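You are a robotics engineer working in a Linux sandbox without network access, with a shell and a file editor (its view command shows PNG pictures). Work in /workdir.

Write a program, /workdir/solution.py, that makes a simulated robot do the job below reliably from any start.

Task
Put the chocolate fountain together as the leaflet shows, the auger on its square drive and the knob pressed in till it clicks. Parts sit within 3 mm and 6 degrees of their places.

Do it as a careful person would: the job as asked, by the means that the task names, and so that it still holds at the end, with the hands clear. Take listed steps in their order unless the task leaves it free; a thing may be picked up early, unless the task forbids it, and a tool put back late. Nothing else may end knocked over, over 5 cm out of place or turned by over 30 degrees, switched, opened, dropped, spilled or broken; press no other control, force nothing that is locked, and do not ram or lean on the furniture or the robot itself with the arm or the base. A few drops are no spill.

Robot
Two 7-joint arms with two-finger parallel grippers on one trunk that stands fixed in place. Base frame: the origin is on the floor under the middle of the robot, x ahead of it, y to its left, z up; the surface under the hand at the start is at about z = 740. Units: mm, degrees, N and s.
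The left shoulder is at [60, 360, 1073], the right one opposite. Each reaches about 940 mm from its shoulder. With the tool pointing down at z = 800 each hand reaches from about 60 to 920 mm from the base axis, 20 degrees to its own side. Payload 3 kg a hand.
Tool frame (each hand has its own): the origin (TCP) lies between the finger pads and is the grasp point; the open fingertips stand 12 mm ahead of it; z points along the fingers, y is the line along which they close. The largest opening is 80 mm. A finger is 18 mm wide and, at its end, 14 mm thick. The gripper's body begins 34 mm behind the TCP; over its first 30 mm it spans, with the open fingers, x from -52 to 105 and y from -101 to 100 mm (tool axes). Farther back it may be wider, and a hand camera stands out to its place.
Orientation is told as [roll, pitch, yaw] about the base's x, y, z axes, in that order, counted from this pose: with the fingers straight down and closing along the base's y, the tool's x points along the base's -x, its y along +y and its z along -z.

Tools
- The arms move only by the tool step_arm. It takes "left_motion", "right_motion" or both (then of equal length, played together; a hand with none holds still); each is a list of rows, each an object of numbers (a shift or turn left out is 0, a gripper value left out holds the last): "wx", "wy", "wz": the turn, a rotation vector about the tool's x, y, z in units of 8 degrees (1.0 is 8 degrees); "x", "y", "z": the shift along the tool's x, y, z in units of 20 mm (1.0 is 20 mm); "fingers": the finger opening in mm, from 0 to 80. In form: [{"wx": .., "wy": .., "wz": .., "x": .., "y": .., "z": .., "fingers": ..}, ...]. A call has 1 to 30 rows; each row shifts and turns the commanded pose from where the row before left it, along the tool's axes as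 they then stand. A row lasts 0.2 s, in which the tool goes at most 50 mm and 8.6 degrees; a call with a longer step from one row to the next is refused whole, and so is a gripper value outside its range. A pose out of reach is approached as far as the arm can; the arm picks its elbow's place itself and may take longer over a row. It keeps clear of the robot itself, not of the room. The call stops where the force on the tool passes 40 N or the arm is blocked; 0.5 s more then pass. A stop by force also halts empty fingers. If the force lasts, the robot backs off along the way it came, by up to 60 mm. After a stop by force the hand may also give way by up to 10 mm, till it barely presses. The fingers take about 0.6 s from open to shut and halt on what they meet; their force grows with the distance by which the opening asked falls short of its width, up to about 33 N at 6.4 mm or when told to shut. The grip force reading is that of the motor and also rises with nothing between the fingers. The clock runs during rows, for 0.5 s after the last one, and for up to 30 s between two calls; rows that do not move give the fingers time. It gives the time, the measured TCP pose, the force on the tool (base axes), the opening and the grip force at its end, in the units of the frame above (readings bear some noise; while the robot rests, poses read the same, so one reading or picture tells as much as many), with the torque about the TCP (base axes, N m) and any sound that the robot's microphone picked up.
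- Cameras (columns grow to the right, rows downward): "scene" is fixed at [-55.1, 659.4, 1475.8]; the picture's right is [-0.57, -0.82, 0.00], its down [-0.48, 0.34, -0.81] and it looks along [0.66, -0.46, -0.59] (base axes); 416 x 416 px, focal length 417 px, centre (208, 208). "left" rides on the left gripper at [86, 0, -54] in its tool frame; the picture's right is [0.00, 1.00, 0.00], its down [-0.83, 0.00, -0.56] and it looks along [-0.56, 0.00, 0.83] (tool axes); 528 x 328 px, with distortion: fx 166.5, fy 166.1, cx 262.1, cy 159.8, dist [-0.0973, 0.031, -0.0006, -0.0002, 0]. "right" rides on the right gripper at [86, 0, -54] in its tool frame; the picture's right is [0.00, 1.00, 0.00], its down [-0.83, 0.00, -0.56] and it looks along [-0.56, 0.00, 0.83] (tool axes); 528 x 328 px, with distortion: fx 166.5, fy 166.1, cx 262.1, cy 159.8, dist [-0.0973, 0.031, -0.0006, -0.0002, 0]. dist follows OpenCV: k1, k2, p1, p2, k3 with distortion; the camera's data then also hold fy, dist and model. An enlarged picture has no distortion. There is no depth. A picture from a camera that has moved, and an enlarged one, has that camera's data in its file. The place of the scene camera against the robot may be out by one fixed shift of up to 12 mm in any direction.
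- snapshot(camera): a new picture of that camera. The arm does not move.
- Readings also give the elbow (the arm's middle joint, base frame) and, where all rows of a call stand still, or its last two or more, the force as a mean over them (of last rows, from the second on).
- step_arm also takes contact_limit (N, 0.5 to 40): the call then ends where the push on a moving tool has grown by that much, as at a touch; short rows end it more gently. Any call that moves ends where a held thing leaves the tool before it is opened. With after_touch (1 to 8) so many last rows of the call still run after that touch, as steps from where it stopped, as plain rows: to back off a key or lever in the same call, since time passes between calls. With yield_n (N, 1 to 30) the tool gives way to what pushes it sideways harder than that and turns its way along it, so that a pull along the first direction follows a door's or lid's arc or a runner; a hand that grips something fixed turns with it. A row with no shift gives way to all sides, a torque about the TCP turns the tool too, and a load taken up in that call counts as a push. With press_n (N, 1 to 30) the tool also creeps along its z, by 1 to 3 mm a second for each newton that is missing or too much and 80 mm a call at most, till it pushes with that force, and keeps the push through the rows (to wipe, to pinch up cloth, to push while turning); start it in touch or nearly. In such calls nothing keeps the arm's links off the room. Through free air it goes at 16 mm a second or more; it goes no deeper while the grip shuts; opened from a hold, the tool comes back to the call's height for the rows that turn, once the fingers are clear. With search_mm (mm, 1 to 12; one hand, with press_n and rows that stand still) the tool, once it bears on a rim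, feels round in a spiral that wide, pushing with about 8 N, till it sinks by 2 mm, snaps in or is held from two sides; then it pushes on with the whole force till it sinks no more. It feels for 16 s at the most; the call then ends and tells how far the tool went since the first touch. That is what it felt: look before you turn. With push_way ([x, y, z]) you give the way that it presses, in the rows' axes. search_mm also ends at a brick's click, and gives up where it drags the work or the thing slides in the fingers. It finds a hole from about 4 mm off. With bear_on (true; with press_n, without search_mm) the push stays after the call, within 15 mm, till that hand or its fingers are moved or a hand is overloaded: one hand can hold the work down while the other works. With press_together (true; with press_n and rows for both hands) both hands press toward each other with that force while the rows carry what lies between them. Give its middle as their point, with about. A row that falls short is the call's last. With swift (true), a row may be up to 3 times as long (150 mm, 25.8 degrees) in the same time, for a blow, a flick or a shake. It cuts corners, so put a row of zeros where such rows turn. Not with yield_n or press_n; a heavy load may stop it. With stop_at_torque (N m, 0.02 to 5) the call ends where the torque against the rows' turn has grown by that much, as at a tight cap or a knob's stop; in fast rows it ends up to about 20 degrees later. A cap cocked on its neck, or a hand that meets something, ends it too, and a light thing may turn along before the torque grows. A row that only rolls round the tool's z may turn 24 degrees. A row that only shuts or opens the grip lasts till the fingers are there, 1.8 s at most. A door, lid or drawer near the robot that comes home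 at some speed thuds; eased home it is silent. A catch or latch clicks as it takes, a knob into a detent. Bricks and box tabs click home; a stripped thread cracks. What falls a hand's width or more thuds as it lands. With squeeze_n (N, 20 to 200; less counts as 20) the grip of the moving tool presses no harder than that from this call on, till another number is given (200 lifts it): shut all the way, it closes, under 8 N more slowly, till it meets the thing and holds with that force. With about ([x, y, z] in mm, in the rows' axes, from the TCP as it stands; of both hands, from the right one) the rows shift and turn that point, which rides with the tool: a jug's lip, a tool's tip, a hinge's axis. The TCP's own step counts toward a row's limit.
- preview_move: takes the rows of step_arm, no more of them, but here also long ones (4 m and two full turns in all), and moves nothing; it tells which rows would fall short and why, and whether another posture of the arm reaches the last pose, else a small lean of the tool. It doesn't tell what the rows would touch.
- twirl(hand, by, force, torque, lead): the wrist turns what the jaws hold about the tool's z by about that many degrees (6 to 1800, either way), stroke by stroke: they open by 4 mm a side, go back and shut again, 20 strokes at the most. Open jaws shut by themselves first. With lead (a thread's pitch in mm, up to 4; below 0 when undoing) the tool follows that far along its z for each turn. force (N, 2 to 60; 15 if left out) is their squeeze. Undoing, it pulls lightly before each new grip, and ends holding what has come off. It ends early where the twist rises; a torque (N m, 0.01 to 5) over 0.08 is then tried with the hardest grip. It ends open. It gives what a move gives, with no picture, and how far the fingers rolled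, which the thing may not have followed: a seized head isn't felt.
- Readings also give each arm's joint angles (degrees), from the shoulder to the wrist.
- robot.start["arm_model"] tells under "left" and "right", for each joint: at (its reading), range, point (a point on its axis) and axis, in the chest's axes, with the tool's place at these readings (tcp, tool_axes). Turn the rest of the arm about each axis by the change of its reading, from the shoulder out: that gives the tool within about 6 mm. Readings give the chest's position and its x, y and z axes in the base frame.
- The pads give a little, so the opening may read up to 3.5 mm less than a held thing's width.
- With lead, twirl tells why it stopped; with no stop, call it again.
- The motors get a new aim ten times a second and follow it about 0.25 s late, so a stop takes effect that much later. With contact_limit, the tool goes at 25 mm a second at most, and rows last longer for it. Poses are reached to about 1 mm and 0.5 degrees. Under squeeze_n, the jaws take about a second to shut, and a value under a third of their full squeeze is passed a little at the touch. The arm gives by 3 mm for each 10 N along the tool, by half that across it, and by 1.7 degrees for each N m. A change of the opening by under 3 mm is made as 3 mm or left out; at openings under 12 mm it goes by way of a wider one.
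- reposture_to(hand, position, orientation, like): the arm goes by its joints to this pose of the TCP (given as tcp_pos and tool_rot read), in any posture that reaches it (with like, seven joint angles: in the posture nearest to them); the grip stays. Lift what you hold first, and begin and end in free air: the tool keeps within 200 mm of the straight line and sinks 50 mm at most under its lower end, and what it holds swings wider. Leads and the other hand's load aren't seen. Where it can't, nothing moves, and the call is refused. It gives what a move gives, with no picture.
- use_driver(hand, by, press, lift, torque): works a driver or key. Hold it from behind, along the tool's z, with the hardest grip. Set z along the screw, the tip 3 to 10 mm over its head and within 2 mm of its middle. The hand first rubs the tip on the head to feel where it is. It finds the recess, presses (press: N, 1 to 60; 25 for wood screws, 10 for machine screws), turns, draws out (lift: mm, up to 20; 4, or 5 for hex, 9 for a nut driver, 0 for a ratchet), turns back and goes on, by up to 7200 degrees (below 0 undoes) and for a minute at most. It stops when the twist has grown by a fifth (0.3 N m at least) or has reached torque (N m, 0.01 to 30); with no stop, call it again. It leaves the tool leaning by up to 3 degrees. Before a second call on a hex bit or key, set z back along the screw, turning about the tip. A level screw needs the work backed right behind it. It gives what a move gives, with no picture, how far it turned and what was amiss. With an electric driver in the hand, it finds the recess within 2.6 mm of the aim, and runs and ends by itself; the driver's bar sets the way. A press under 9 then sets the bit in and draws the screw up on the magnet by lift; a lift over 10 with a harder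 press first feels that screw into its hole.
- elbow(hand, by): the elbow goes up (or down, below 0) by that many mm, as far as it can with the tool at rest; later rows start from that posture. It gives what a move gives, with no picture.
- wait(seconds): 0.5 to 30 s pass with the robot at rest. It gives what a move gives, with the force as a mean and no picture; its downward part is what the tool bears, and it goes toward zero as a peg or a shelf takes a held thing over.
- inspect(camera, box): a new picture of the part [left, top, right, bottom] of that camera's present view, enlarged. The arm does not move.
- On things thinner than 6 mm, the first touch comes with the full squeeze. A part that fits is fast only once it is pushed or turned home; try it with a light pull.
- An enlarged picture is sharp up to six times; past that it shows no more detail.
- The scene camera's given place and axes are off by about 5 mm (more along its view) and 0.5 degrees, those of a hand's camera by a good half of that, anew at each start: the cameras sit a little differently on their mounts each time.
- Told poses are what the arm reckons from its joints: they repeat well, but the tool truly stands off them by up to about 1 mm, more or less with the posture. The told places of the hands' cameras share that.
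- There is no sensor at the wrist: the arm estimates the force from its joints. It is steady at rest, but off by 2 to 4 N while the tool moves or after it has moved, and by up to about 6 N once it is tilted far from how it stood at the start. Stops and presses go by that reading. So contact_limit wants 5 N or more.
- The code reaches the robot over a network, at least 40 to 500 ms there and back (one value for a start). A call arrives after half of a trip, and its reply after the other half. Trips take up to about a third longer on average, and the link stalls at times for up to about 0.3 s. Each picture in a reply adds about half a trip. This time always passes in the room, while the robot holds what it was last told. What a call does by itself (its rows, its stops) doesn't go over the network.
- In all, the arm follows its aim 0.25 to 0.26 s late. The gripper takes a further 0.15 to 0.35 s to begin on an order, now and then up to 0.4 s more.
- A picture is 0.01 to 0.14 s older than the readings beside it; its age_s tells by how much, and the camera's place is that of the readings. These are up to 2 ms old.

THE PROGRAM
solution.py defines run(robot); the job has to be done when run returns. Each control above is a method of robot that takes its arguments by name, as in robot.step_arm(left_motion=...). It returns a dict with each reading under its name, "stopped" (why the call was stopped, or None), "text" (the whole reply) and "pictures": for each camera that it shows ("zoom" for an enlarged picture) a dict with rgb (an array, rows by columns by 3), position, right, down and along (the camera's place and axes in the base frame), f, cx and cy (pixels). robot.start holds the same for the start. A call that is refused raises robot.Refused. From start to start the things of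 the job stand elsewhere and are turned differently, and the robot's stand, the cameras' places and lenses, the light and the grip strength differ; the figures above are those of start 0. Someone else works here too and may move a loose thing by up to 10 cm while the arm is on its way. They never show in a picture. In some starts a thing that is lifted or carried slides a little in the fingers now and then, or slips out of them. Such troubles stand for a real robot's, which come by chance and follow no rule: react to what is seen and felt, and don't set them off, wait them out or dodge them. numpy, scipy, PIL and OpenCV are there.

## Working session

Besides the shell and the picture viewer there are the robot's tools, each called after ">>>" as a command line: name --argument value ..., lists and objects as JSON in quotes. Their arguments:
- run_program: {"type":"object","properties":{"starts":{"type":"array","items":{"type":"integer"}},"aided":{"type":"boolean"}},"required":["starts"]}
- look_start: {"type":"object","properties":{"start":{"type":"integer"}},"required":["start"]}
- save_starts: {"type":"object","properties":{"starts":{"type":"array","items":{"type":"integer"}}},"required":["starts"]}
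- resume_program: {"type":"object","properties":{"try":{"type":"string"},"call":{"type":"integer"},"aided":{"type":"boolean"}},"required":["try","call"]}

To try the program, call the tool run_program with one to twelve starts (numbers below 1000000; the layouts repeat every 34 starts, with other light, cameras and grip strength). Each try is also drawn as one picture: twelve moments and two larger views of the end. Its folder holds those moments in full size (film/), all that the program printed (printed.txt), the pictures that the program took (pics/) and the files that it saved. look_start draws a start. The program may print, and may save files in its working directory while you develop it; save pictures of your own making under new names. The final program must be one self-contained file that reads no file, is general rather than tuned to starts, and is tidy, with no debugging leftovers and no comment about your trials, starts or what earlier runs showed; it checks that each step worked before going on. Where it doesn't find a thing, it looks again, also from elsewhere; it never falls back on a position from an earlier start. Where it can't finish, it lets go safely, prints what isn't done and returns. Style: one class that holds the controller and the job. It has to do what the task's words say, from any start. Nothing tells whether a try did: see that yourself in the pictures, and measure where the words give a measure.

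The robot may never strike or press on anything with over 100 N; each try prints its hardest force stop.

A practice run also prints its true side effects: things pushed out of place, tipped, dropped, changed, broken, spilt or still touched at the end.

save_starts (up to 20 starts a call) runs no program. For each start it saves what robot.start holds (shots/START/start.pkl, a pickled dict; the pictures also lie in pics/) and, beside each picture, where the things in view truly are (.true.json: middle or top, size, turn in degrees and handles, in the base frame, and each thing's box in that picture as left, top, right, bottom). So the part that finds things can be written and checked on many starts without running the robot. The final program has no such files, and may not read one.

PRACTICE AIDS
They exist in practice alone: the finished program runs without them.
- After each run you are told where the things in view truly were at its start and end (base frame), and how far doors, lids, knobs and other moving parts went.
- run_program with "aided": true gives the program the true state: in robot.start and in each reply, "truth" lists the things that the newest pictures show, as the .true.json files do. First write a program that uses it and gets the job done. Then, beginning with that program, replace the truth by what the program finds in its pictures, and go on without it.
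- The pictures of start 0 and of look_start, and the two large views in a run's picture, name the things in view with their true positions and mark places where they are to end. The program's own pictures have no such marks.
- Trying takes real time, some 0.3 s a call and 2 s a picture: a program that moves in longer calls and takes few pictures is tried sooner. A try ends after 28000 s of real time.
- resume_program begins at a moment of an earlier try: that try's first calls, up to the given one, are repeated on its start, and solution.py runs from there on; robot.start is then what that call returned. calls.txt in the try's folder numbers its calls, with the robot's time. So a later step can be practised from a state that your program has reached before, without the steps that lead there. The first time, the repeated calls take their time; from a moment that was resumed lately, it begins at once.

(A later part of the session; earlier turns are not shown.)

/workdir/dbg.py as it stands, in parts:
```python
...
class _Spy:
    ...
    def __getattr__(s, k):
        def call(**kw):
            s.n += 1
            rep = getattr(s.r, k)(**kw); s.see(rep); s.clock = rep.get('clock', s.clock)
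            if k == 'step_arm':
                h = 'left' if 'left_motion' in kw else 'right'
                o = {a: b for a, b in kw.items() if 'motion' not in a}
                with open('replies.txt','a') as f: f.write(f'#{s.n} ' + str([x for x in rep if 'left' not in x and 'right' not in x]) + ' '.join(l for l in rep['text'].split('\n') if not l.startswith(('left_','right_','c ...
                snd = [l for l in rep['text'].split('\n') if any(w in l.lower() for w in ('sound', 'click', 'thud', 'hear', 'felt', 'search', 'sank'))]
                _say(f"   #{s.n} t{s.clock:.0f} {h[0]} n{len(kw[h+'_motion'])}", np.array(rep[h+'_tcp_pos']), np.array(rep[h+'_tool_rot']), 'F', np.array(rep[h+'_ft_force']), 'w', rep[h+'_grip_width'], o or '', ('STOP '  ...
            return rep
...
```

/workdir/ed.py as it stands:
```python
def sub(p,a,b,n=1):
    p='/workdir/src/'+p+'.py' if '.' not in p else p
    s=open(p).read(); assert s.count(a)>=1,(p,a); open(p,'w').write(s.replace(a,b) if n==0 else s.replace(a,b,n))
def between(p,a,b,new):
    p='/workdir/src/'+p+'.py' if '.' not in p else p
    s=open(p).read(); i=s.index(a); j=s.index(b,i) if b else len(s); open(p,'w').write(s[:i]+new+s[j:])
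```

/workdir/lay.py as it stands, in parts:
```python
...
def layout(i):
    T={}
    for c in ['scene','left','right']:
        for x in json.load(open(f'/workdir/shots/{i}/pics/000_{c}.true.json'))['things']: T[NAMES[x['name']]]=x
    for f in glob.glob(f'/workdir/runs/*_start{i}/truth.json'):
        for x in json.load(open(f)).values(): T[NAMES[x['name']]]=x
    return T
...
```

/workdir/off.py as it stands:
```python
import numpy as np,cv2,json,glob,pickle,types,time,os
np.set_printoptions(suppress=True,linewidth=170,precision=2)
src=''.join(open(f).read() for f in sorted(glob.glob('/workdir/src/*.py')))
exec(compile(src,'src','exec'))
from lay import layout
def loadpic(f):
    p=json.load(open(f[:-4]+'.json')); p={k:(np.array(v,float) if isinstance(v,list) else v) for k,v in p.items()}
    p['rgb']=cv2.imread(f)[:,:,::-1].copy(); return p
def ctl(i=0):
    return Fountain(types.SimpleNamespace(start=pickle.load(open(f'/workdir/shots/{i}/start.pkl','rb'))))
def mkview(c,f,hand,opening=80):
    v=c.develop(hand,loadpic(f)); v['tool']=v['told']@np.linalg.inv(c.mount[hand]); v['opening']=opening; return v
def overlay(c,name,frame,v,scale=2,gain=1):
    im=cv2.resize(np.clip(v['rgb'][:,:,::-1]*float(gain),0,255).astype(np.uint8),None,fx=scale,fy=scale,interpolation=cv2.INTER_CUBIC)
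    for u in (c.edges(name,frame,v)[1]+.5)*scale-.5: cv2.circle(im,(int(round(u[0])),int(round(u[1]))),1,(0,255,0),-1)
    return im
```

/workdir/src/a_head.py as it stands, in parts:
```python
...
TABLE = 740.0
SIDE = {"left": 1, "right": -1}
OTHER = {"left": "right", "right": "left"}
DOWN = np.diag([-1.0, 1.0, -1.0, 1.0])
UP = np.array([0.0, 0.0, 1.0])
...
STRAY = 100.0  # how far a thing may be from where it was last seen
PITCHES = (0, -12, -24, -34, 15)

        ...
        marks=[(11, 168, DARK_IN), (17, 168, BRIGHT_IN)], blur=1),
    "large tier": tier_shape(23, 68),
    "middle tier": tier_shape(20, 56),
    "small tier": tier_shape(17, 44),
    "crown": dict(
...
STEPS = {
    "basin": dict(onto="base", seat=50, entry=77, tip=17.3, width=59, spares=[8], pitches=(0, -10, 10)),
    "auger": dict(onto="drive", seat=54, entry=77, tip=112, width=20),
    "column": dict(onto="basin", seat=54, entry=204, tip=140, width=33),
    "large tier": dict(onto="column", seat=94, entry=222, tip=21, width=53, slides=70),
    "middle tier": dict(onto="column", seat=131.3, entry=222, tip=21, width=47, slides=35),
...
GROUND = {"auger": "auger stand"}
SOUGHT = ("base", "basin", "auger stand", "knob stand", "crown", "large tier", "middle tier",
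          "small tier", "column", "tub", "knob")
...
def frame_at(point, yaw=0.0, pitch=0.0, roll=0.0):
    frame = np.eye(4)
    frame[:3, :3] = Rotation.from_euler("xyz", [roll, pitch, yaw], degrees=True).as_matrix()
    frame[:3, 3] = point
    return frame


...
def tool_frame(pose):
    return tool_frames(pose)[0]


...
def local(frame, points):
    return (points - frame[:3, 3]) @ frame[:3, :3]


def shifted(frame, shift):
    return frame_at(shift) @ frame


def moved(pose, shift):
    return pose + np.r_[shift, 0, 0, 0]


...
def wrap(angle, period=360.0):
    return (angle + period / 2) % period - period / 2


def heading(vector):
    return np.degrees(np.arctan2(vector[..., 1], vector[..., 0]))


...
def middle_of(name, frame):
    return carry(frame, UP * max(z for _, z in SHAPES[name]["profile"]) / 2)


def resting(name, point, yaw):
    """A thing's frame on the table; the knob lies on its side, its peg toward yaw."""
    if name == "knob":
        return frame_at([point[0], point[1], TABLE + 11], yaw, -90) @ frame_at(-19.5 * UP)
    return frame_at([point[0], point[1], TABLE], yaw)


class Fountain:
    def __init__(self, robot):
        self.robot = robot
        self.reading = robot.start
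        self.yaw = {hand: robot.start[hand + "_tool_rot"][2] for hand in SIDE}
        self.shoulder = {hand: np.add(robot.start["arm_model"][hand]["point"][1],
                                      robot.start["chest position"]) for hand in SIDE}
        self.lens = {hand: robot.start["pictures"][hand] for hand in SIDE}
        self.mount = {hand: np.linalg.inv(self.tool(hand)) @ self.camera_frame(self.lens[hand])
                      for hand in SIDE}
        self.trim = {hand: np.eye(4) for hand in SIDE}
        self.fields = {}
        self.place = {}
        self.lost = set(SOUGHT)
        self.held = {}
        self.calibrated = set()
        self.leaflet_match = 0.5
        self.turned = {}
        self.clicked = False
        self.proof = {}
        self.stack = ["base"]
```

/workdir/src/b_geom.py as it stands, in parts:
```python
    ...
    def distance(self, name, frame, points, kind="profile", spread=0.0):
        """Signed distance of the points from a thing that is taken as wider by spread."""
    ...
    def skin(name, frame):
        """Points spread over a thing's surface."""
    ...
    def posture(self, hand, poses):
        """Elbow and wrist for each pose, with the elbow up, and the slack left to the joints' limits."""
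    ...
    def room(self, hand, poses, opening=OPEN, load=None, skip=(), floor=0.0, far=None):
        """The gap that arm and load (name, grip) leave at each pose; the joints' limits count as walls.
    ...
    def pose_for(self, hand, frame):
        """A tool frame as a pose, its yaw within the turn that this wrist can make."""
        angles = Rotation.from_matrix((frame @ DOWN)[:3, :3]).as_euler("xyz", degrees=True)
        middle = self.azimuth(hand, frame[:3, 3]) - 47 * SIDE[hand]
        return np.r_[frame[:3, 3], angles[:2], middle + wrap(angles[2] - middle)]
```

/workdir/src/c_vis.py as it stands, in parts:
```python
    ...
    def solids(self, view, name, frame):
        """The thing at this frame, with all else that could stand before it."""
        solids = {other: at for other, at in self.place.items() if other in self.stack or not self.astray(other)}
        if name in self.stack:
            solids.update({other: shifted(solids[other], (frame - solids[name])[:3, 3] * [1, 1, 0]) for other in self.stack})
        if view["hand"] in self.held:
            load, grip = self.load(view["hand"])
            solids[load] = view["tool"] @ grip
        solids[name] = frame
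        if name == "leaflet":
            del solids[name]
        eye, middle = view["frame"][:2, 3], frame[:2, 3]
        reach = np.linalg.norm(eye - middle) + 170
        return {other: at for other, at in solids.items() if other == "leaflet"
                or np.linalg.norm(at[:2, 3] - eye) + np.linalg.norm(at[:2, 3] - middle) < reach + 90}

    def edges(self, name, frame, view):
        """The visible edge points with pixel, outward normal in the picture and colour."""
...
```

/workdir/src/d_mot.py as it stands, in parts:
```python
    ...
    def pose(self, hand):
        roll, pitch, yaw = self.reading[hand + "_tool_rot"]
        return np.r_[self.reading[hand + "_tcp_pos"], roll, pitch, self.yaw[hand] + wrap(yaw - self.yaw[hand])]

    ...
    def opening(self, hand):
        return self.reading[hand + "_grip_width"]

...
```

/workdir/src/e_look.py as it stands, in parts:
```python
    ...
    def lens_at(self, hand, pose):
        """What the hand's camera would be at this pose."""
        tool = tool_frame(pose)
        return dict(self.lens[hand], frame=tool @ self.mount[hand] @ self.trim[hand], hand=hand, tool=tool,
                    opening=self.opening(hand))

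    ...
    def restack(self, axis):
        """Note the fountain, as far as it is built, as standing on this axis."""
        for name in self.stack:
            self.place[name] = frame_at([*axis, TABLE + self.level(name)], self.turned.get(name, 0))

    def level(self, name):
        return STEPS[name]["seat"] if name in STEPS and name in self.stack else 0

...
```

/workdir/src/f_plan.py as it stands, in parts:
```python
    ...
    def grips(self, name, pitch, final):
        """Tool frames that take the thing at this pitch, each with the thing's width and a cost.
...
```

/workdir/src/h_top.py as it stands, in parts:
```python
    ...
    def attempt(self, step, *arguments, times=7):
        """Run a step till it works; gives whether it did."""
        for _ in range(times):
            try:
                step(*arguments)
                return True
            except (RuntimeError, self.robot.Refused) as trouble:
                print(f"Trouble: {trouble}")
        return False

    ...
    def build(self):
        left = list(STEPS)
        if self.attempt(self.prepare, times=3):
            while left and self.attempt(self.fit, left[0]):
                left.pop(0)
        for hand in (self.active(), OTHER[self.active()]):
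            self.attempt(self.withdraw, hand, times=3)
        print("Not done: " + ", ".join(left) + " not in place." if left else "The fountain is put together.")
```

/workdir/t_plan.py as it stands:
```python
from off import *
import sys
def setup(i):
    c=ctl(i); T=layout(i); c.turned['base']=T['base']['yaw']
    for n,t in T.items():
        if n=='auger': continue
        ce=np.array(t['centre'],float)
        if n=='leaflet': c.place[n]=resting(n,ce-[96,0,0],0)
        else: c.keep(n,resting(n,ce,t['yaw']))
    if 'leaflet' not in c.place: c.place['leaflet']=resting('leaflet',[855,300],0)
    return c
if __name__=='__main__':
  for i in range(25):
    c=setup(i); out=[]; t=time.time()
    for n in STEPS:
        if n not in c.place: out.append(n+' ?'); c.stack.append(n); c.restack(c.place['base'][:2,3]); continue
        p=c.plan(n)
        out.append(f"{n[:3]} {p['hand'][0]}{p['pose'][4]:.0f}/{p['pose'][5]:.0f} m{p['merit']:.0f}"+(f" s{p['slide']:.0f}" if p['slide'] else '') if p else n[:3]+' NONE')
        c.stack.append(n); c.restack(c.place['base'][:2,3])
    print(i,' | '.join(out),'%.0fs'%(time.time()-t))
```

>>> run_program --starts '[0,1,2,3,6,12]' --aided true

```text
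start 0: the program ran to its end; ended at 2 s after 2 calls; force stops 0; side effects: none; picture: runs/017_start0/film.png
truly, at the start (base frame, mm): fountain base middle [611.0, 76.0, 778.0], turned -92.0 degrees; fountain basin middle [594.0, 356.0, 757.0], turned 166.0 degrees; auger middle [789.0, 203.0, 837.0], turned -83.0 degrees; fountain column middle [779.0, -116.0, 824.0], turned -67.0 degrees; large fountain tier middle [477.0, -110.0, 756.0], turned 92.0 degrees; middle fountain tier middle [765.0, -271.0, 756.0], turned -149.0 degrees; small fountain tier middle [562.0, -349.0, 756.0], turned 20.0 degrees; fountain crown middle [791.0, -1.0, 753.0], turned 52.0 degrees; crown knob middle [748.0, 486.0, 751.0], turned -163.0 degrees; auger stand middle [789.0, 203.0, 761.0], turned -83.0 degrees; knob stand middle [765.0, 395.0, 750.0], turned -90.0 degrees
truly, at the end (base frame, mm): fountain base middle [611.0, 76.0, 778.0], turned -92.0 degrees; fountain basin middle [594.0, 356.0, 757.0], turned 166.0 degrees; auger middle [789.0, 203.0, 837.0], turned -83.0 degrees; fountain column middle [779.0, -116.0, 824.0], turned -67.0 degrees; large fountain tier middle [477.0, -110.0, 756.0], turned 92.0 degrees; middle fountain tier middle [765.0, -271.0, 756.0], turned -149.0 degrees; small fountain tier middle [562.0, -349.0, 756.0], turned 20.0 degrees; fountain crown middle [791.0, -1.0, 753.0], turned 52.0 degrees; crown knob middle [748.0, 486.0, 751.0], turned -163.0 degrees; auger stand middle [789.0, 203.0, 761.0], turned -83.0 degrees; knob stand middle [765.0, 395.0, 750.0], turned -90.0 degrees; leaflet middle [947.0, 359.0, 873.0], turned -90.0 degrees
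me - solids[name])[:3, 3] * [1, 1, 0]) for other in self.stack})
                                  ~~~~~~^^^^^^^
KeyError: 'base'

clock 2 calls 2 cpu 1 stack 1 click False

start 1: the program ran to its end; ended at 3 s after 2 calls; force stops 0; side effects: none; picture: runs/017_start1/film.png
truly, at the start (base frame, mm): fountain base middle [651.0, -120.0, 778.0], turned -92.0 degrees; fountain basin middle [467.0, 127.0, 757.0], turned -21.0 degrees; auger middle [750.0, 35.0, 837.0], turned -77.0 degrees; fountain column middle [803.0, -180.0, 824.0], turned -80.0 degrees; large fountain tier middle [455.0, -237.0, 756.0], turned 63.0 degrees; middle fountain tier middle [925.0, -291.0, 756.0], turned -123.0 degrees; small fountain tier middle [682.0, -442.0, 756.0], turned 105.0 degrees; fountain crown middle [655.0, 163.0, 753.0], turned -15.0 degrees; crown knob middle [782.0, 340.0, 751.0], turned -126.0 degrees; auger stand middle [750.0, 35.0, 761.0], turned -77.0 degrees; knob stand middle [727.0, 299.0, 750.0], turned -103.0 degrees; leaflet middle [949.0, 183.0, 873.0], turned -89.0 degrees
truly, at the end (base frame, mm): fountain base middle [651.0, -120.0, 778.0], turned -92.0 degrees; fountain basin middle [467.0, 127.0, 757.0], turned -21.0 degrees; auger middle [750.0, 35.0, 837.0], turned -77.0 degrees; fountain column middle [803.0, -180.0, 824.0], turned -80.0 degrees; large fountain tier middle [455.0, -237.0, 756.0], turned 63.0 degrees; middle fountain tier middle [925.0, -291.0, 756.0], turned -123.0 degrees; small fountain tier middle [682.0, -442.0, 756.0], turned 105.0 degrees; fountain crown middle [655.0, 163.0, 753.0], turned -15.0 degrees; crown knob middle [782.0, 340.0, 751.0], turned -126.0 degrees; auger stand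 middle [750.0, 35.0, 761.0], turned -77.0 degrees; knob stand middle [727.0, 299.0, 750.0], turned -103.0 degrees; leaflet middle [949.0, 183.0, 873.0], turned -89.0 degrees
me - solids[name])[:3, 3] * [1, 1, 0]) for other in self.stack})
                                  ~~~~~~^^^^^^^
KeyError: 'base'

clock 2 calls 2 cpu 1 stack 1 click False

start 2: the program ran to its end; ended at 2 s after 2 calls; force stops 0; side effects: none; picture: runs/017_start2/film.png
truly, at the start (base frame, mm): fountain base middle [534.0, 6.0, 778.0], turned 90.0 degrees; fountain basin middle [602.0, 213.0, 757.0], turned -80.0 degrees; auger middle [761.0, 181.0, 837.0], turned -93.0 degrees; fountain column middle [872.0, -72.0, 824.0], turned -10.0 degrees; large fountain tier middle [615.0, -175.0, 756.0], turned -95.0 degrees; middle fountain tier middle [843.0, -218.0, 756.0], turned 122.0 degrees; small fountain tier middle [682.0, -333.0, 756.0], turned -154.0 degrees; fountain crown middle [677.0, 370.0, 753.0], turned 86.0 degrees; crown knob middle [785.0, 268.0, 751.0], turned -74.0 degrees; auger stand middle [761.0, 181.0, 761.0], turned -93.0 degrees; knob stand middle [765.0, 345.0, 750.0], turned -90.0 degrees
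truly, at the end (base frame, mm): fountain base middle [534.0, 6.0, 778.0], turned 90.0 degrees; fountain basin middle [602.0, 213.0, 757.0], turned -80.0 degrees; auger middle [761.0, 181.0, 837.0], turned -93.0 degrees; fountain column middle [872.0, -72.0, 824.0], turned -10.0 degrees; large fountain tier middle [615.0, -175.0, 756.0], turned -95.0 degrees; middle fountain tier middle [843.0, -218.0, 756.0], turned 122.0 degrees; small fountain tier middle [682.0, -333.0, 756.0], turned -154.0 degrees; fountain crown middle [677.0, 370.0, 753.0], turned 86.0 degrees; crown knob middle [785.0, 268.0, 751.0], turned -74.0 degrees; auger stand middle [761.0, 181.0, 761.0], turned -93.0 degrees; knob stand middle [765.0, 345.0, 750.0], turned -90.0 degrees; leaflet middle [944.0, 308.0, 873.0], turned -91.0 degrees
me - solids[name])[:3, 3] * [1, 1, 0]) for other in self.stack})
                                  ~~~~~~^^^^^^^
KeyError: 'base'

clock 2 calls 2 cpu 1 stack 1 click False

start 3: the program ran to its end; ended at 2 s after 2 calls; force stops 0; side effects: none; picture: runs/017_start3/film.png
truly, at the start (base frame, mm): fountain base middle [672.0, -72.0, 778.0], turned -86.0 degrees; fountain basin middle [542.0, 156.0, 757.0], turned 169.0 degrees; auger middle [785.0, 87.0, 837.0], turned -74.0 degrees; fountain column middle [825.0, -138.0, 824.0], turned -170.0 degrees; large fountain tier middle [546.0, -252.0, 756.0], turned 170.0 degrees; middle fountain tier middle [815.0, -293.0, 756.0], turned -27.0 degrees; small fountain tier middle [599.0, -422.0, 756.0], turned 131.0 degrees; fountain crown middle [761.0, 186.0, 753.0], turned -80.0 degrees; crown knob middle [690.0, 106.0, 751.0], turned 0.0 degrees; knob stand middle [765.0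, 295.0, 750.0], turned -90.0 degrees; auger stand middle [785.0, 87.0, 761.0], turned -74.0 degrees; leaflet middle [951.0, 234.0, 873.0], turned -90.0 degrees
truly, at the end (base frame, mm): fountain base middle [672.0, -72.0, 778.0], turned -86.0 degrees; fountain basin middle [542.0, 156.0, 757.0], turned 169.0 degrees; auger middle [785.0, 87.0, 837.0], turned -74.0 degrees; fountain column middle [825.0, -138.0, 824.0], turned -170.0 degrees; large fountain tier middle [546.0, -252.0, 756.0], turned 170.0 degrees; middle fountain tier middle [815.0, -293.0, 756.0], turned -27.0 degrees; small fountain tier middle [599.0, -422.0, 756.0], turned 131.0 degrees; fountain crown middle [761.0, 186.0, 753.0], turned -80.0 degrees; crown knob middle [690.0, 106.0, 751.0], turned 0.0 degrees; knob stand middle [765.0, 295.0, 750.0], turned -90.0 degrees; auger stand middle [785.0, 87.0, 761.0], turned -74.0 degrees; leaflet middle [951.0, 234.0, 873.0], turned -90.0 degrees
me - solids[name])[:3, 3] * [1, 1, 0]) for other in self.stack})
                                  ~~~~~~^^^^^^^
KeyError: 'base'

clock 2 calls 2 cpu 1 stack 1 click False

start 6: the program ran to its end; ended at 2 s after 2 calls; force stops 0; side effects: none; picture: runs/017_start6/film.png
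truly, at the start (base frame, mm): fountain base middle [694.0, -59.0, 778.0], turned -89.0 degrees; fountain basin middle [584.0, 173.0, 757.0], turned 103.0 degrees; auger middle [844.0, 14.0, 837.0], turned -100.0 degrees; fountain column middle [727.0, -213.0, 824.0], turned 3.0 degrees; large fountain tier middle [504.0, -129.0, 756.0], turned 103.0 degrees; middle fountain tier middle [873.0, -338.0, 756.0], turned 21.0 degrees; small fountain tier middle [605.0, -375.0, 756.0], turned -131.0 degrees; fountain crown middle [828.0, 204.0, 753.0], turned 43.0 degrees; crown knob middle [818.0, 342.0, 751.0], turned -170.0 degrees; knob stand middle [815.0, 295.0, 750.0], turned -90.0 degrees; auger stand middle [844.0, 14.0, 761.0], turned -100.0 degrees; leaflet middle [1004.0, 220.0, 873.0], turned -90.0 degrees
truly, at the end (base frame, mm): fountain base middle [694.0, -59.0, 778.0], turned -89.0 degrees; fountain basin middle [584.0, 173.0, 757.0], turned 103.0 degrees; auger middle [844.0, 14.0, 837.0], turned -100.0 degrees; fountain column middle [727.0, -213.0, 824.0], turned 3.0 degrees; large fountain tier middle [504.0, -129.0, 756.0], turned 103.0 degrees; middle fountain tier middle [873.0, -338.0, 756.0], turned 21.0 degrees; small fountain tier middle [605.0, -375.0, 756.0], turned -131.0 degrees; fountain crown middle [828.0, 204.0, 753.0], turned 43.0 degrees; crown knob middle [818.0, 342.0, 751.0], turned -170.0 degrees; knob stand middle [815.0, 295.0, 750.0], turned -90.0 degrees; auger stand middle [844.0, 14.0, 761.0], turned -100.0 degrees; leaflet middle [1004.0, 220.0, 873.0], turned -90.0 degrees
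me - solids[name])[:3, 3] * [1, 1, 0]) for other in self.stack})
                                  ~~~~~~^^^^^^^
KeyError: 'base'

clock 2 calls 2 cpu 1 stack 1 click False

start 12: the program ran to its end; ended at 2 s after 2 calls; force stops 0; side effects: none; picture: runs/017_start12/film.png
truly, at the start (base frame, mm): fountain base middle [546.0, 214.0, 778.0], turned -170.0 degrees; fountain basin middle [481.0, 459.0, 757.0], turned 18.0 degrees; auger middle [702.0, 264.0, 837.0], turned -76.0 degrees; fountain column middle [932.0, 123.0, 824.0], turned -21.0 degrees; large fountain tier middle [613.0, 4.0, 756.0], turned 100.0 degrees; middle fountain tier middle [792.0, 31.0, 756.0], turned -119.0 degrees; small fountain tier middle [582.0, -211.0, 756.0], turned -165.0 degrees; fountain crown middle [774.0, 164.0, 753.0], turned -171.0 degrees; crown knob middle [802.0, 230.0, 751.0], turned -179.0 degrees; auger stand middle [702.0, 264.0, 761.0], turned -76.0 degrees
truly, at the end (base frame, mm): fountain base middle [546.0, 214.0, 778.0], turned -170.0 degrees; fountain basin middle [481.0, 459.0, 757.0], turned 18.0 degrees; auger middle [702.0, 264.0, 837.0], turned -76.0 degrees; fountain column middle [932.0, 123.0, 824.0], turned -21.0 degrees; large fountain tier middle [613.0, 4.0, 756.0], turned 100.0 degrees; middle fountain tier middle [792.0, 31.0, 756.0], turned -119.0 degrees; small fountain tier middle [582.0, -211.0, 756.0], turned -165.0 degrees; fountain crown middle [774.0, 164.0, 753.0], turned -171.0 degrees; crown knob middle [802.0, 230.0, 751.0], turned -179.0 degrees; auger stand middle [702.0, 264.0, 761.0], turned -76.0 degrees
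me - solids[name])[:3, 3] * [1, 1, 0]) for other in self.stack})
                                  ~~~~~~^^^^^^^
KeyError: 'base'

clock 2 calls 2 cpu 1 stack 1 click False
```

```bash
cd /workdir && python3 - <<'EOF'
from ed import *
sub('c_vis',"        if name in self.stack:\n            solids.update(","        if name in self.stack and name in solids:\n            solids.update(")
EOF
cat > mock.py <<'EOF'
# logic-only mock of robot + world (perfect vision), for offline flow tests
from t_plan import *
import traceback
class Refused(Exception): pass
class Mock:
    Refused=Refused
    def __init__(s,i,seed=None,verbose=False):
        s.w=setup(i); s.w.lost=set(); s.W=s.w.place; s.rng=np.random.default_rng(seed); s.verbose=verbose
        if 'knob stand' not in s.W: s.W['knob stand']=resting('knob stand',middle_of('knob',s.W['knob'])+[-10,110,0],0)
        for n,p in (('column',[800,-330]),('middle tier',[860,-200]),('small tier',[640,-460]),('crown',[640,480]),('large tier',[470,-250])):
            if n not in s.W: s.W[n]=resting(n,p,0)
        s.start=s.w.robot.start; s.r=dict(s.start); s.held={}; s.n=0; s.worst=(99,''); s.click=False; s.rows=0
        s.move_at=s.rng.choice(list(STEPS)+['base']) if seed is not None else None
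        s.slip=s.rng.choice(list(STEPS)) if seed is not None else None
        s.events=[]
    def tool(s,h): return tool_frame(np.r_[s.r[h+'_tcp_pos'],s.r[h+'_tool_rot']])
    def on_axis(s,F): return np.linalg.norm((F-s.W['base'])[:2,3])<6
    def support(s,n,F):
        if s.on_axis(F): return TABLE+STEPS[n]['seat']
        if n=='auger': return TABLE+22
        return TABLE+11 if n=='knob' else TABLE
    def release(s,h):
        n,g=s.held.pop(h); F=s.tool(h)@g
        if s.on_axis(F): s.W[n]=frame_at([*s.W['base'][:2,3],s.support(n,F)],heading(F[:3,0])); s.w.stack.append(n)
        elif n=='auger': s.W[n]=shifted(s.W['auger stand'],22*UP)
        else: s.W[n]=resting(n,middle_of(n,F),heading(-F[:3,2]) if n=='knob' else 0)
    def disturb(s,h):
        n=s.move_at; n=GROUND.get(n,n)
        if n is None or n not in s.W or n in s.w.stack[1:] or not s.c.calibrated>=set(SIDE): return
        if np.linalg.norm(s.tool(h)[:3,3]-s.W[n][:3,3])<230:
            for _ in range(200):
                d=np.r_[s.rng.uniform(-70,70,2),0]; P=Fountain.skin(n,shifted(s.W[n],d)); mine=s.w.stack if n=='base' else [n,'auger'] if n=='auger stand' and 'auger' not in s.w.stack else [n]
                if np.linalg.norm(d)>40 and all(s.w.distance(o,f,P,'hull').min()>15 for o,f in s.W.items() if o not in mine):
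                    for o in mine:
                        if o in s.W: s.W[o]=shifted(s.W[o],d)
                    s.events.append(f'moved {n}'); break
            s.move_at=None
    def step_arm(s,contact_limit=None,**k):
        h='left' if 'left_motion' in k else 'right'; rows=k[h+'_motion']; s.n+=1; s.rows+=len(rows); assert 0<len(rows)<=30
        stopped=None; text=''; s.r=dict(s.r); poses=[]
        for row in rows:
            d=np.array([row.get(a,0) for a in 'xyz'])*20; w=np.array([row.get('w'+a,0) for a in 'xyz'])*8
            assert np.linalg.norm(d)<=50 and np.linalg.norm(w)<=8.6,(d,w)
            D=np.eye(4); D[:3,3]=d; D[:3,:3]=Rotation.from_rotvec(w,degrees=True).as_matrix(); T=s.tool(h)@D
            if h in s.held:
                n,g=s.held[h]; F=T@g; z=middle_of(n,F)[2] if n=='knob' and not s.on_axis(F) else F[2,3]; low=s.support(n,F)-z
                if low>0.01 and contact_limit: T=shifted(T,low*UP); stopped='touch'
                if n==s.slip and -low>30 and not s.on_axis(F): s.slip=None; s.release(h); s.events.append('slip '+n); s.r[h+'_grip_width']=3; stopped='the held thing left the tool'
            elif 'knob' in s.w.stack and s.r[h+'_grip_width']<5 and s.on_axis(T@frame_at([0,0,12])) is not None and T[2,3]<1008 and not s.click: s.click=True; text='heard: snap'
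            s.r[h+'_tcp_pos']=T[:3,3]; s.r[h+'_tool_rot']=Rotation.from_matrix((T@DOWN)[:3,:3]).as_euler('xyz',degrees=True)
            p=np.r_[T[:3,3],s.r[h+'_tool_rot']]; p[5]=s.c.yaw[h]+wrap(p[5]-s.c.yaw[h]); poses.append(p)
            if 'fingers' in row:
                f=row['fingers']; assert 0<=f<=80
                if h in s.held and f>s.r[h+'_grip_width']: s.release(h)
                elif f==0:
                    for n in STEPS:
                        if n in s.W and n not in s.w.stack:
                            q=local(T,Fountain.skin(n,s.W[n])); q=q[(abs(q[:,0])<12)&(abs(q[:,2]-3)<12)&(abs(q[:,1])<s.r[h+'_grip_width']/2)]
                            if len(q)>1: s.held[h]=(n,np.linalg.inv(T)@s.W.pop(n)); f=STEPS[n]['width']-1; break
                s.r[h+'_grip_width']=f
            if stopped: break
        if not contact_limit and len(rows)>4:
            o=OTHER[h]; g=s.w.room(h,poses,s.r[h+'_grip_width'],s.held.get(h),floor=10,far=s.c.pose(o)); 
            if g.min()<s.worst[0] and np.ptp(np.array(poses)[:,:2],axis=0).max()>20: s.worst=(round(float(g.min()),1),s.n)
        s.disturb(h)
        s.r.update(stopped=stopped,text=text)
        if s.verbose: print(s.n,h[0],len(rows),poses[-1].round(),round(s.r[h+'_grip_width']),stopped or '')
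        return s.r
class Sim(Fountain):
    def true(s,name):
        m=s.robot
        if name=='drive': return m.W['base']
        for h,(n,g) in m.held.items():
            if n==name: return m.tool(h)@g
        return m.W.get(name)
    def wide_view(s,hand): return s.lens_at(hand,s.pose(hand))
    def spot_leaflet(s,view): s.place['leaflet']=s.robot.W['leaflet']; s.leaflet_match=1
    def sweep(s,name,view):
        F=s.true(name)
        return [(1,np.r_[middle_of(name,F)[:2],TABLE])] if F is not None and abs(F[2,3]-TABLE-s.level(name))<15 else []
    def darkness(s,*a): return 1
    def close_view(s,hand,points,margin): return dict(s.wide_view(hand),told=s.wide_view(hand)['frame'])
    def seek(s,name,views,frames,reach,freedom,**k):
        F=s.true(name)
        if F is None or min(np.linalg.norm(middle_of(name,F)-middle_of(name,f)) for f in frames)>1.5*reach+3: return frames[0],0
        old=s.place,s.lost; s.place,s.lost=dict(s.robot.W),set(); n=len(s.edges(name,F,views[0])[0]); s.place,s.lost=old
        if name not in('auger','knob','drive','auger stand','knob stand'):
            F=F@frame_at([0,0,0],heading((np.linalg.inv(F)@frames[0])[:3,0]))
        return F,min(1,n/40)
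def go(a,verbose=False):
    import io,contextlib
    i,seed=a; m=Mock(i,seed,verbose); c=Sim(m); m.c=c; t=time.time(); o=io.StringIO()
    with contextlib.redirect_stdout(sys.stdout if verbose else o):
        try: c.build()
        except Exception: print(traceback.format_exc()[-400:])
    out=[l.replace('Trouble: ','') for l in o.getvalue().splitlines() if 'put together' not in l]
    return f"{i}/{seed} {'OK ' if len(m.w.stack)==9 and m.click else 'FAIL'} calls {m.n} rows {m.rows} gap {m.worst} {time.time()-t:.0f}s {m.events or ''} {'; '.join(dict.fromkeys(out))[:420]}"
if __name__=='__main__':
    from multiprocessing import Pool
    if sys.argv[1]=='v': print(go((int(sys.argv[2]),int(sys.argv[3]) if len(sys.argv)>3 else None),True))
    else:
        for r in Pool(2).imap(go,eval(sys.argv[1])): print(r,flush=True)
EOF
sed -i "s/    if 'leaflet' not in c.place: c.place\['leaflet'\]=resting('leaflet',\[855,300\],0)/    if 'leaflet' not in c.place: c.place['leaflet']=resting('leaflet',[855,{12:470,17:380}.get(i,300)],0)\n    c.lost=set()/" t_plan.py
OMP_NUM_THREADS=1 timeout 570 python3 mock.py "[(i,None) for i in range(25)]"
```

```text
0/None OK  calls 160 rows 1115 gap (22.0, 91) 20s  
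1/None OK  calls 164 rows 1196 gap (16.7, 87) 21s  
2/None OK  calls 167 rows 1165 gap (14.4, 79) 20s  
3/None OK  calls 161 rows 1142 gap (22.0, 44) 19s  
4/None OK  calls 159 rows 1123 gap (22.1, 120) 22s  
5/None OK  calls 160 rows 1134 gap (22.0, 92) 23s  
6/None OK  calls 163 rows 1167 gap (17.5, 60) 22s  
7/None OK  calls 167 rows 1174 gap (19.5, 103) 26s  
8/None OK  calls 152 rows 1061 gap (20.8, 77) 14s  
9/None OK  calls 166 rows 1179 gap (14.4, 108) 18s  
10/None OK  calls 165 rows 1132 gap (19.6, 62) 24s  
11/None OK  calls 164 rows 1131 gap (22.0, 124) 20s  
12/None FAIL calls 51 rows 368 gap (32.6, 43) 4s  no room to take the column; Not done: column, large tier, middle tier, small tier, crown, knob not in place.
13/None OK  calls 152 rows 1086 gap (12.2, 1) 11s  
14/None OK  calls 169 rows 1182 gap (15.4, 113) 23s  
15/None OK  calls 152 rows 1077 gap (22.0, 93) 13s  
16/None FAIL calls 119 rows 845 gap (23.4, 92) 13s  no room to take the crown; Not done: crown, knob not in place.
17/None FAIL calls 51 rows 440 gap (16.8, 17) 4s  can't find the auger stand; Not done: basin, auger, column, large tier, middle tier, small tier, crown, knob not in place.
18/None OK  calls 165 rows 1189 gap (22.0, 95) 21s  
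19/None OK  calls 159 rows 1147 gap (19.6, 92) 14s  
20/None OK  calls 162 rows 1187 gap (14.0, 75) 23s  
21/None OK  calls 166 rows 1181 gap (22.0, 97) 20s  
22/None OK  calls 166 rows 1160 gap (16.7, 87) 21s  
23/None FAIL calls 51 rows 449 gap (16.8, 17) 4s  can't find the auger stand; Not done: basin, auger, column, large tier, middle tier, small tier, crown, knob not in place.
24/None FAIL calls 84 rows 617 gap (23.3, 59) 9s  no room to take the middle tier; Not done: middle tier, small tier, crown, knob not in place.
```

```bash
cd /workdir && python3 - <<'EOF'
from t_plan import *
for i in (12,16,24,17,23):
    T=layout(i); print(i,' '.join(f"{k}({v['centre'][0]:.0f},{v['centre'][1]:.0f})" for k,v in T.items()))
import pickle
for i in range(25):
    T=layout(i); print(i,[n for n in list(SOUGHT)+['leaflet'] if n not in T and n!='tub'],end='; ')
EOF
python3 - <<'EOF'
import cv2,numpy as np
ims=[cv2.resize(cv2.imread(f'/workdir/shots/{i}/pics/000_scene.png'),None,fx=1.15,fy=1.15) for i in (12,16,24)]
ims=[np.clip(m*(110/m.mean()),0,255).astype(np.uint8) for m in ims]
cv2.imwrite('/tmp/m.png',np.hstack(ims))
EOF
```

```text
12 base(546,214) basin(481,459) auger(702,264) column(932,123) large tier(613,4) middle tier(792,31) small tier(582,-211) crown(774,164) knob(802,230) auger stand(702,264) knob stand(765,545) leaflet(945,434) tub(975,-400)
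16 base(560,143) basin(530,391) auger(764,307) column(727,97) large tier(526,-64) middle tier(870,-78) small tier(446,-264) crown(839,60) knob(712,173) auger stand(764,307) knob stand(765,445)
24 base(604,14) basin(611,336) auger(753,98) column(780,-3) large tier(598,-234) middle tier(941,-264) small tier(744,-132) crown(774,193) knob(562,144) auger stand(753,98) knob stand(765,345)
17 base(610,110) basin(561,361) auger(794,192) column(874,60) large tier(567,-107) middle tier(856,-119) small tier(720,-258) crown(774,19) knob(824,310) knob stand(765,445)
23 base(601,-90) basin(540,191) auger(720,168) column(798,-441) large tier(562,-285) middle tier(883,-215) small tier(495,-453) crown(821,144) knob(763,253)
0 ['leaflet']; 1 []; 2 []; 3 []; 4 []; 5 []; 6 []; 7 []; 8 []; 9 []; 10 []; 11 []; 12 []; 13 []; 14 ['knob stand', 'leaflet']; 15 ['leaflet']; 16 ['leaflet']; 17 ['auger stand', 'leaflet']; 18 []; 19 ['leaflet']; 20 []; 21 ['leaflet']; 22 []; 23 ['auger stand', 'knob stand', 'leaflet']; 24 ['leaflet']; 
```

View /tmp/m.png

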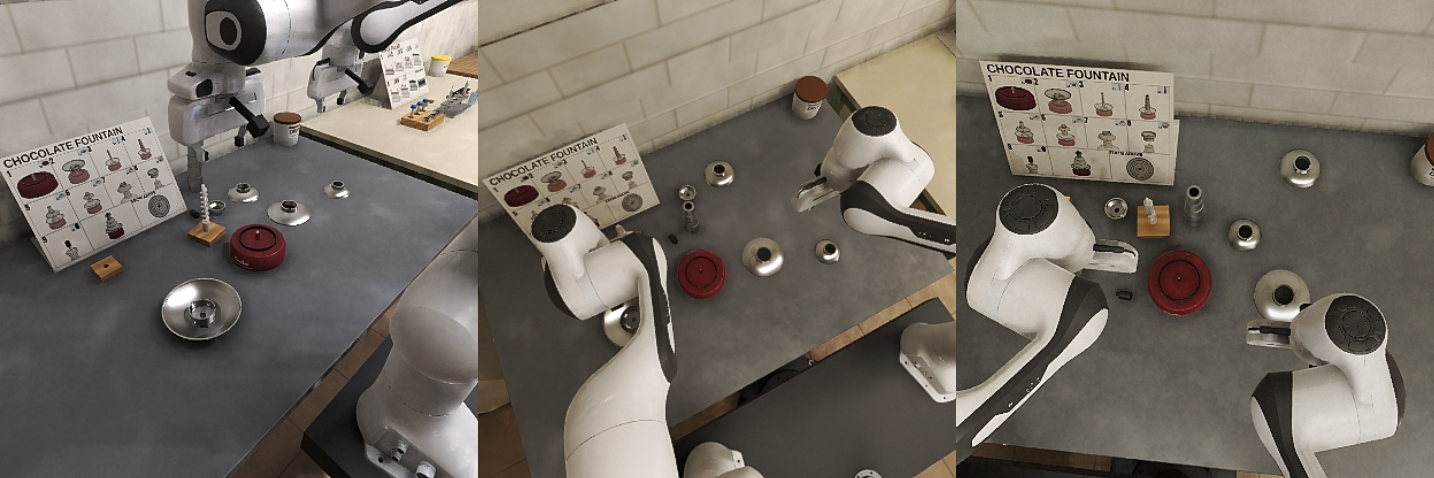

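```bash
cd /workdir && python3 - <<'EOF'
from ed import *
sub('a_head',"PITCHES = (0, -12, -24, -34, 15)","PITCHES = (0, -12, -24, -34, -45, -55, 15, 30, 45, 55)")
sub('t_plan.py',"{12:470,17:380}.get(i,300)","T.get('knob stand',{'centre':[0,360]})['centre'][1]-60")
sub('t_plan.py',"    for n,t in T.items():","    if 'auger stand' not in T: T['auger stand']=T['auger']\n    for n,t in T.items():")
EOF
OMP_NUM_THREADS=1 timeout 570 python3 mock.py "[(i,None) for i in (12,16,17,23,24,1)]+[(i,i) for i in range(20)]"
```

```text
12/None OK  calls 163 rows 1129 gap (15.8, 52) 21s  
16/None FAIL calls 119 rows 845 gap (23.4, 92) 17s  no room to take the crown; Not done: crown, knob not in place.
17/None FAIL calls 137 rows 942 gap (21.1, 109) 64s  no free way for the left arm; the knob can't be put on as it is held; Not done: knob not in place.
23/None OK  calls 165 rows 1192 gap (23.1, 30) 27s  
24/None FAIL calls 84 rows 617 gap (23.3, 59) 12s  no room to take the middle tier; Not done: middle tier, small tier, crown, knob not in place.
1/None OK  calls 164 rows 1196 gap (16.7, 87) 29s  
0/0 OK  calls 168 rows 1149 gap (22.0, 91) 40s ['moved knob', 'slip small tier'] the small tier slipped out of the fingers
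1/1 FAIL calls 89 rows 710 gap (16.7, 87) 12s ['moved middle tier'] no room to take the middle tier; Not done: middle tier, small tier, crown, knob not in place.
2/2 OK  calls 176 rows 1206 gap (14.4, 87) 34s ['moved knob', 'slip column'] the column slipped out of the fingers
3/3 OK  calls 173 rows 1232 gap (22.0, 52) 38s ['moved knob', 'slip basin'] the basin slipped out of the fingers
4/4 OK  calls 169 rows 1177 gap (28.9, 27) 37s ['moved crown', 'slip knob'] the knob slipped out of the fingers
5/5 OK  calls 169 rows 1179 gap (17.3, 116) 30s ['moved crown', 'slip crown'] the crown slipped out of the fingers
6/6 OK  calls 172 rows 1202 gap (17.5, 60) 28s ['moved middle tier', 'slip middle tier'] the middle tier slipped out of the fingers
7/7 FAIL calls 33 rows 325 gap (5.4, 32) 3s ['moved base'] the base wasn't where it had been; no free way for the left arm; no place to set the basin down; Not done: basin, auger, column, large tier, middle tier, small tier, crown, knob not in place.
8/8 OK  calls 161 rows 1101 gap (20.8, 85) 23s ['moved crown', 'slip column'] the column slipped out of the fingers
9/9 OK  calls 176 rows 1215 gap (14.4, 110) 32s ['moved large tier', 'slip crown'] the crown slipped out of the fingers
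10/10 OK  calls 174 rows 1179 gap (19.6, 62) 45s ['moved crown', 'slip knob'] the knob slipped out of the fingers
11/11 OK  calls 178 rows 1237 gap (22.1, 135) 32s ['moved auger stand', 'slip auger'] the auger slipped out of the fingers
12/12 OK  calls 176 rows 1221 gap (15.8, 52) 24s ['slip column', 'moved small tier'] the column slipped out of the fingers
13/13 FAIL calls 36 rows 342 gap (12.2, 1) 4s ['moved base'] the base wasn't where it had been; no free way for the left arm; no place to set the basin down; Not done: basin, auger, column, large tier, middle tier, small tier, crown, knob not in place.
14/14 OK  calls 178 rows 1216 gap (-8.2, 27) 31s ['moved auger stand', 'slip crown'] the crown slipped out of the fingers
15/15 FAIL calls 130 rows 935 gap (22.0, 98) 18s ['moved base', 'slip small tier'] the base wasn't where it had been; the small tier slipped out of the fingers; no room to take the crown; Not done: crown, knob not in place.
16/16 FAIL calls 125 rows 867 gap (24.7, 86) 19s ['moved middle tier', 'slip middle tier'] the middle tier slipped out of the fingers; no room to take the crown; Not done: crown, knob not in place.
17/17 FAIL calls 147 rows 1005 gap (21.1, 109) 70s ['moved crown', 'slip crown'] the crown slipped out of the fingers; no free way for the left arm; the knob can't be put on as it is held; Not done: knob not in place.
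18/18 FAIL calls 33 rows 323 gap (25.0, 32) 3s ['moved base'] the base wasn't where it had been; no free way for the left arm; no place to set the basin down; Not done: basin, auger, column, large tier, middle tier, small tier, crown, knob not in place.
19/19 OK  calls 168 rows 1183 gap (19.6, 100) 22s ['slip large tier', 'moved small tier'] the large tier slipped out of the fingers
```

```bash
cd /workdir && cat > t_why.py <<'EOF'
from t_plan import *
def why(i,name):
    c=setup(i)
    for n in STEPS:
        if n==name: break
        c.stack.append(n)
    c.restack(c.place['base'][:2,3])
    for h in SIDE:
        out=[]
        for p in PITCHES:
            best=None
            for tool,w,_ in c.grips(name,p,True):
                pose=c.pose_for(h,tool); P=[moved(pose,z*UP) for z in (0,25,65)]
                g=c.room(h,P,min(w+18,80),skip=[name],floor=20).min(); sl=c.posture(h,P)[2].min()
                if best is None or g>best[0]: best=(g,sl,pose[5])
            out.append(f"{p}: g{best[0]:.0f} s{best[1]:.0f} y{best[2]:.0f}")
        print(i,name,h,' | '.join(out))
why(16,'crown'); why(24,'middle tier')
EOF
python3 t_why.py; python3 mock.py v 7 7 | sed -n '24,40p'; python3 mock.py v 17 | tail -22
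```

```text
16 crown left 0: g-51 s-27 y-180 | -12: g-27 s-14 y-75 | -24: g-18 s-4 y-75 | -34: g-13 s2 y-75 | -45: g-11 s4 y-75 | -55: g-31 s-12 y-90 | 15: g-27 s-15 y-225 | 30: g-15 s-1 y105 | 45: g-7 s4 y105 | 55: g-12 s5 y105
16 crown right 0: g-111 s-57 y180 | -12: g-64 s-34 y30 | -24: g-28 s-15 y30 | -34: g-7 s-5 y30 | -45: g-11 s-6 y15 | -55: g-31 s-10 y-15 | 15: g-54 s-29 y210 | 30: g-14 s-8 y210 | 45: g-9 s-6 y195 | 55: g-13 s-8 y180
24 middle tier left 0: g-343 s-173 y-180 | -12: g-295 s-149 y-30 | -24: g-257 s-130 y-30 | -34: g-233 s-118 y-30 | -45: g-219 s-111 y-30 | -55: g-218 s-110 y-30 | 15: g-284 s-144 y-210 | 30: g-242 s-122 y-210 | 45: g-219 s-111 y-210 | 55: g-218 s-110 y-210
24 middle tier right 0: g-112 s-57 y180 | -12: g-65 s-34 y0 | -24: g-28 s-16 y0 | -34: g-7 s-5 y0 | -45: g-4 s-3 y0 | -55: g-24 s-7 y-30 | 15: g-55 s-29 y180 | 30: g-14 s-9 y180 | 45: g-3 s-3 y180 | 55: g-12 s-7 y150
24 l 9 [531. 282. 771.   0.  10. -15.] 67 
25 l 3 [531. 282. 771.   0.  10. -15.] 58 
26 l 6 [531. 282. 811.   0.  10. -15.] 58 
27 l 8 [549.  92. 870.   0.  10. -23.] 58 
28 l 8 [566. -98. 870.   0.  10. -30.] 58 
29 l 9 [ 566.  -98. 1051.    0.   10.  -30.] 58 
30 l 22 [ 340.  470. 1080.    0.    0.    0.] 58 
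31 r 11 [ 640. -140. 1050.    0.   12.    0.] 80 
Trouble: the base wasn't where it had been
32 l 22 [715.  40. 870.   0.  10. -31.] 58 
Trouble: no free way for the left arm
Trouble: no place to set the basin down
Trouble: no place to set the basin down
Trouble: no place to set the basin down
Trouble: no place to set the basin down
Trouble: no place to set the basin down
Trouble: no place to set the basin down
128 r 3 [609. 109. 980.   0. -12.  45.] 67 
129 r 4 [ 609.  109. 1025.    0.  -12.   45.] 67 
130 r 3 [ 609.  109. 1025.    0.  -12.   45.] 80 
131 r 16 [ 340. -470. 1080.   -0.    0.    0.] 80 
132 l 14 [819. 311. 821.  -0. -12. -19.] 80 
133 l 3 [819. 311. 821.  -0. -12. -19.] 46 
134 l 4 [819. 311. 786.  -0. -12. -19.] 46 
135 l 9 [819. 311. 756.   0. -12. -19.] 46 
136 l 3 [819. 311. 756.   0. -12. -19.] 21 
137 l 6 [819. 311. 796.   0. -12. -19.] 21 
Trouble: no free way for the left arm
Trouble: the knob can't be put on as it is held
Trouble: no free way for the left arm
Trouble: no free way for the left arm
Trouble: no free way for the left arm
Trouble: no free way for the left arm
Trouble: no free way for the left arm
Trouble: no free way for the left arm
Trouble: no free way for the left arm
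Trouble: no free way for the left arm
Not done: knob not in place.
17/None FAIL calls 137 rows 942 gap (21.1, 109) 68s  
```

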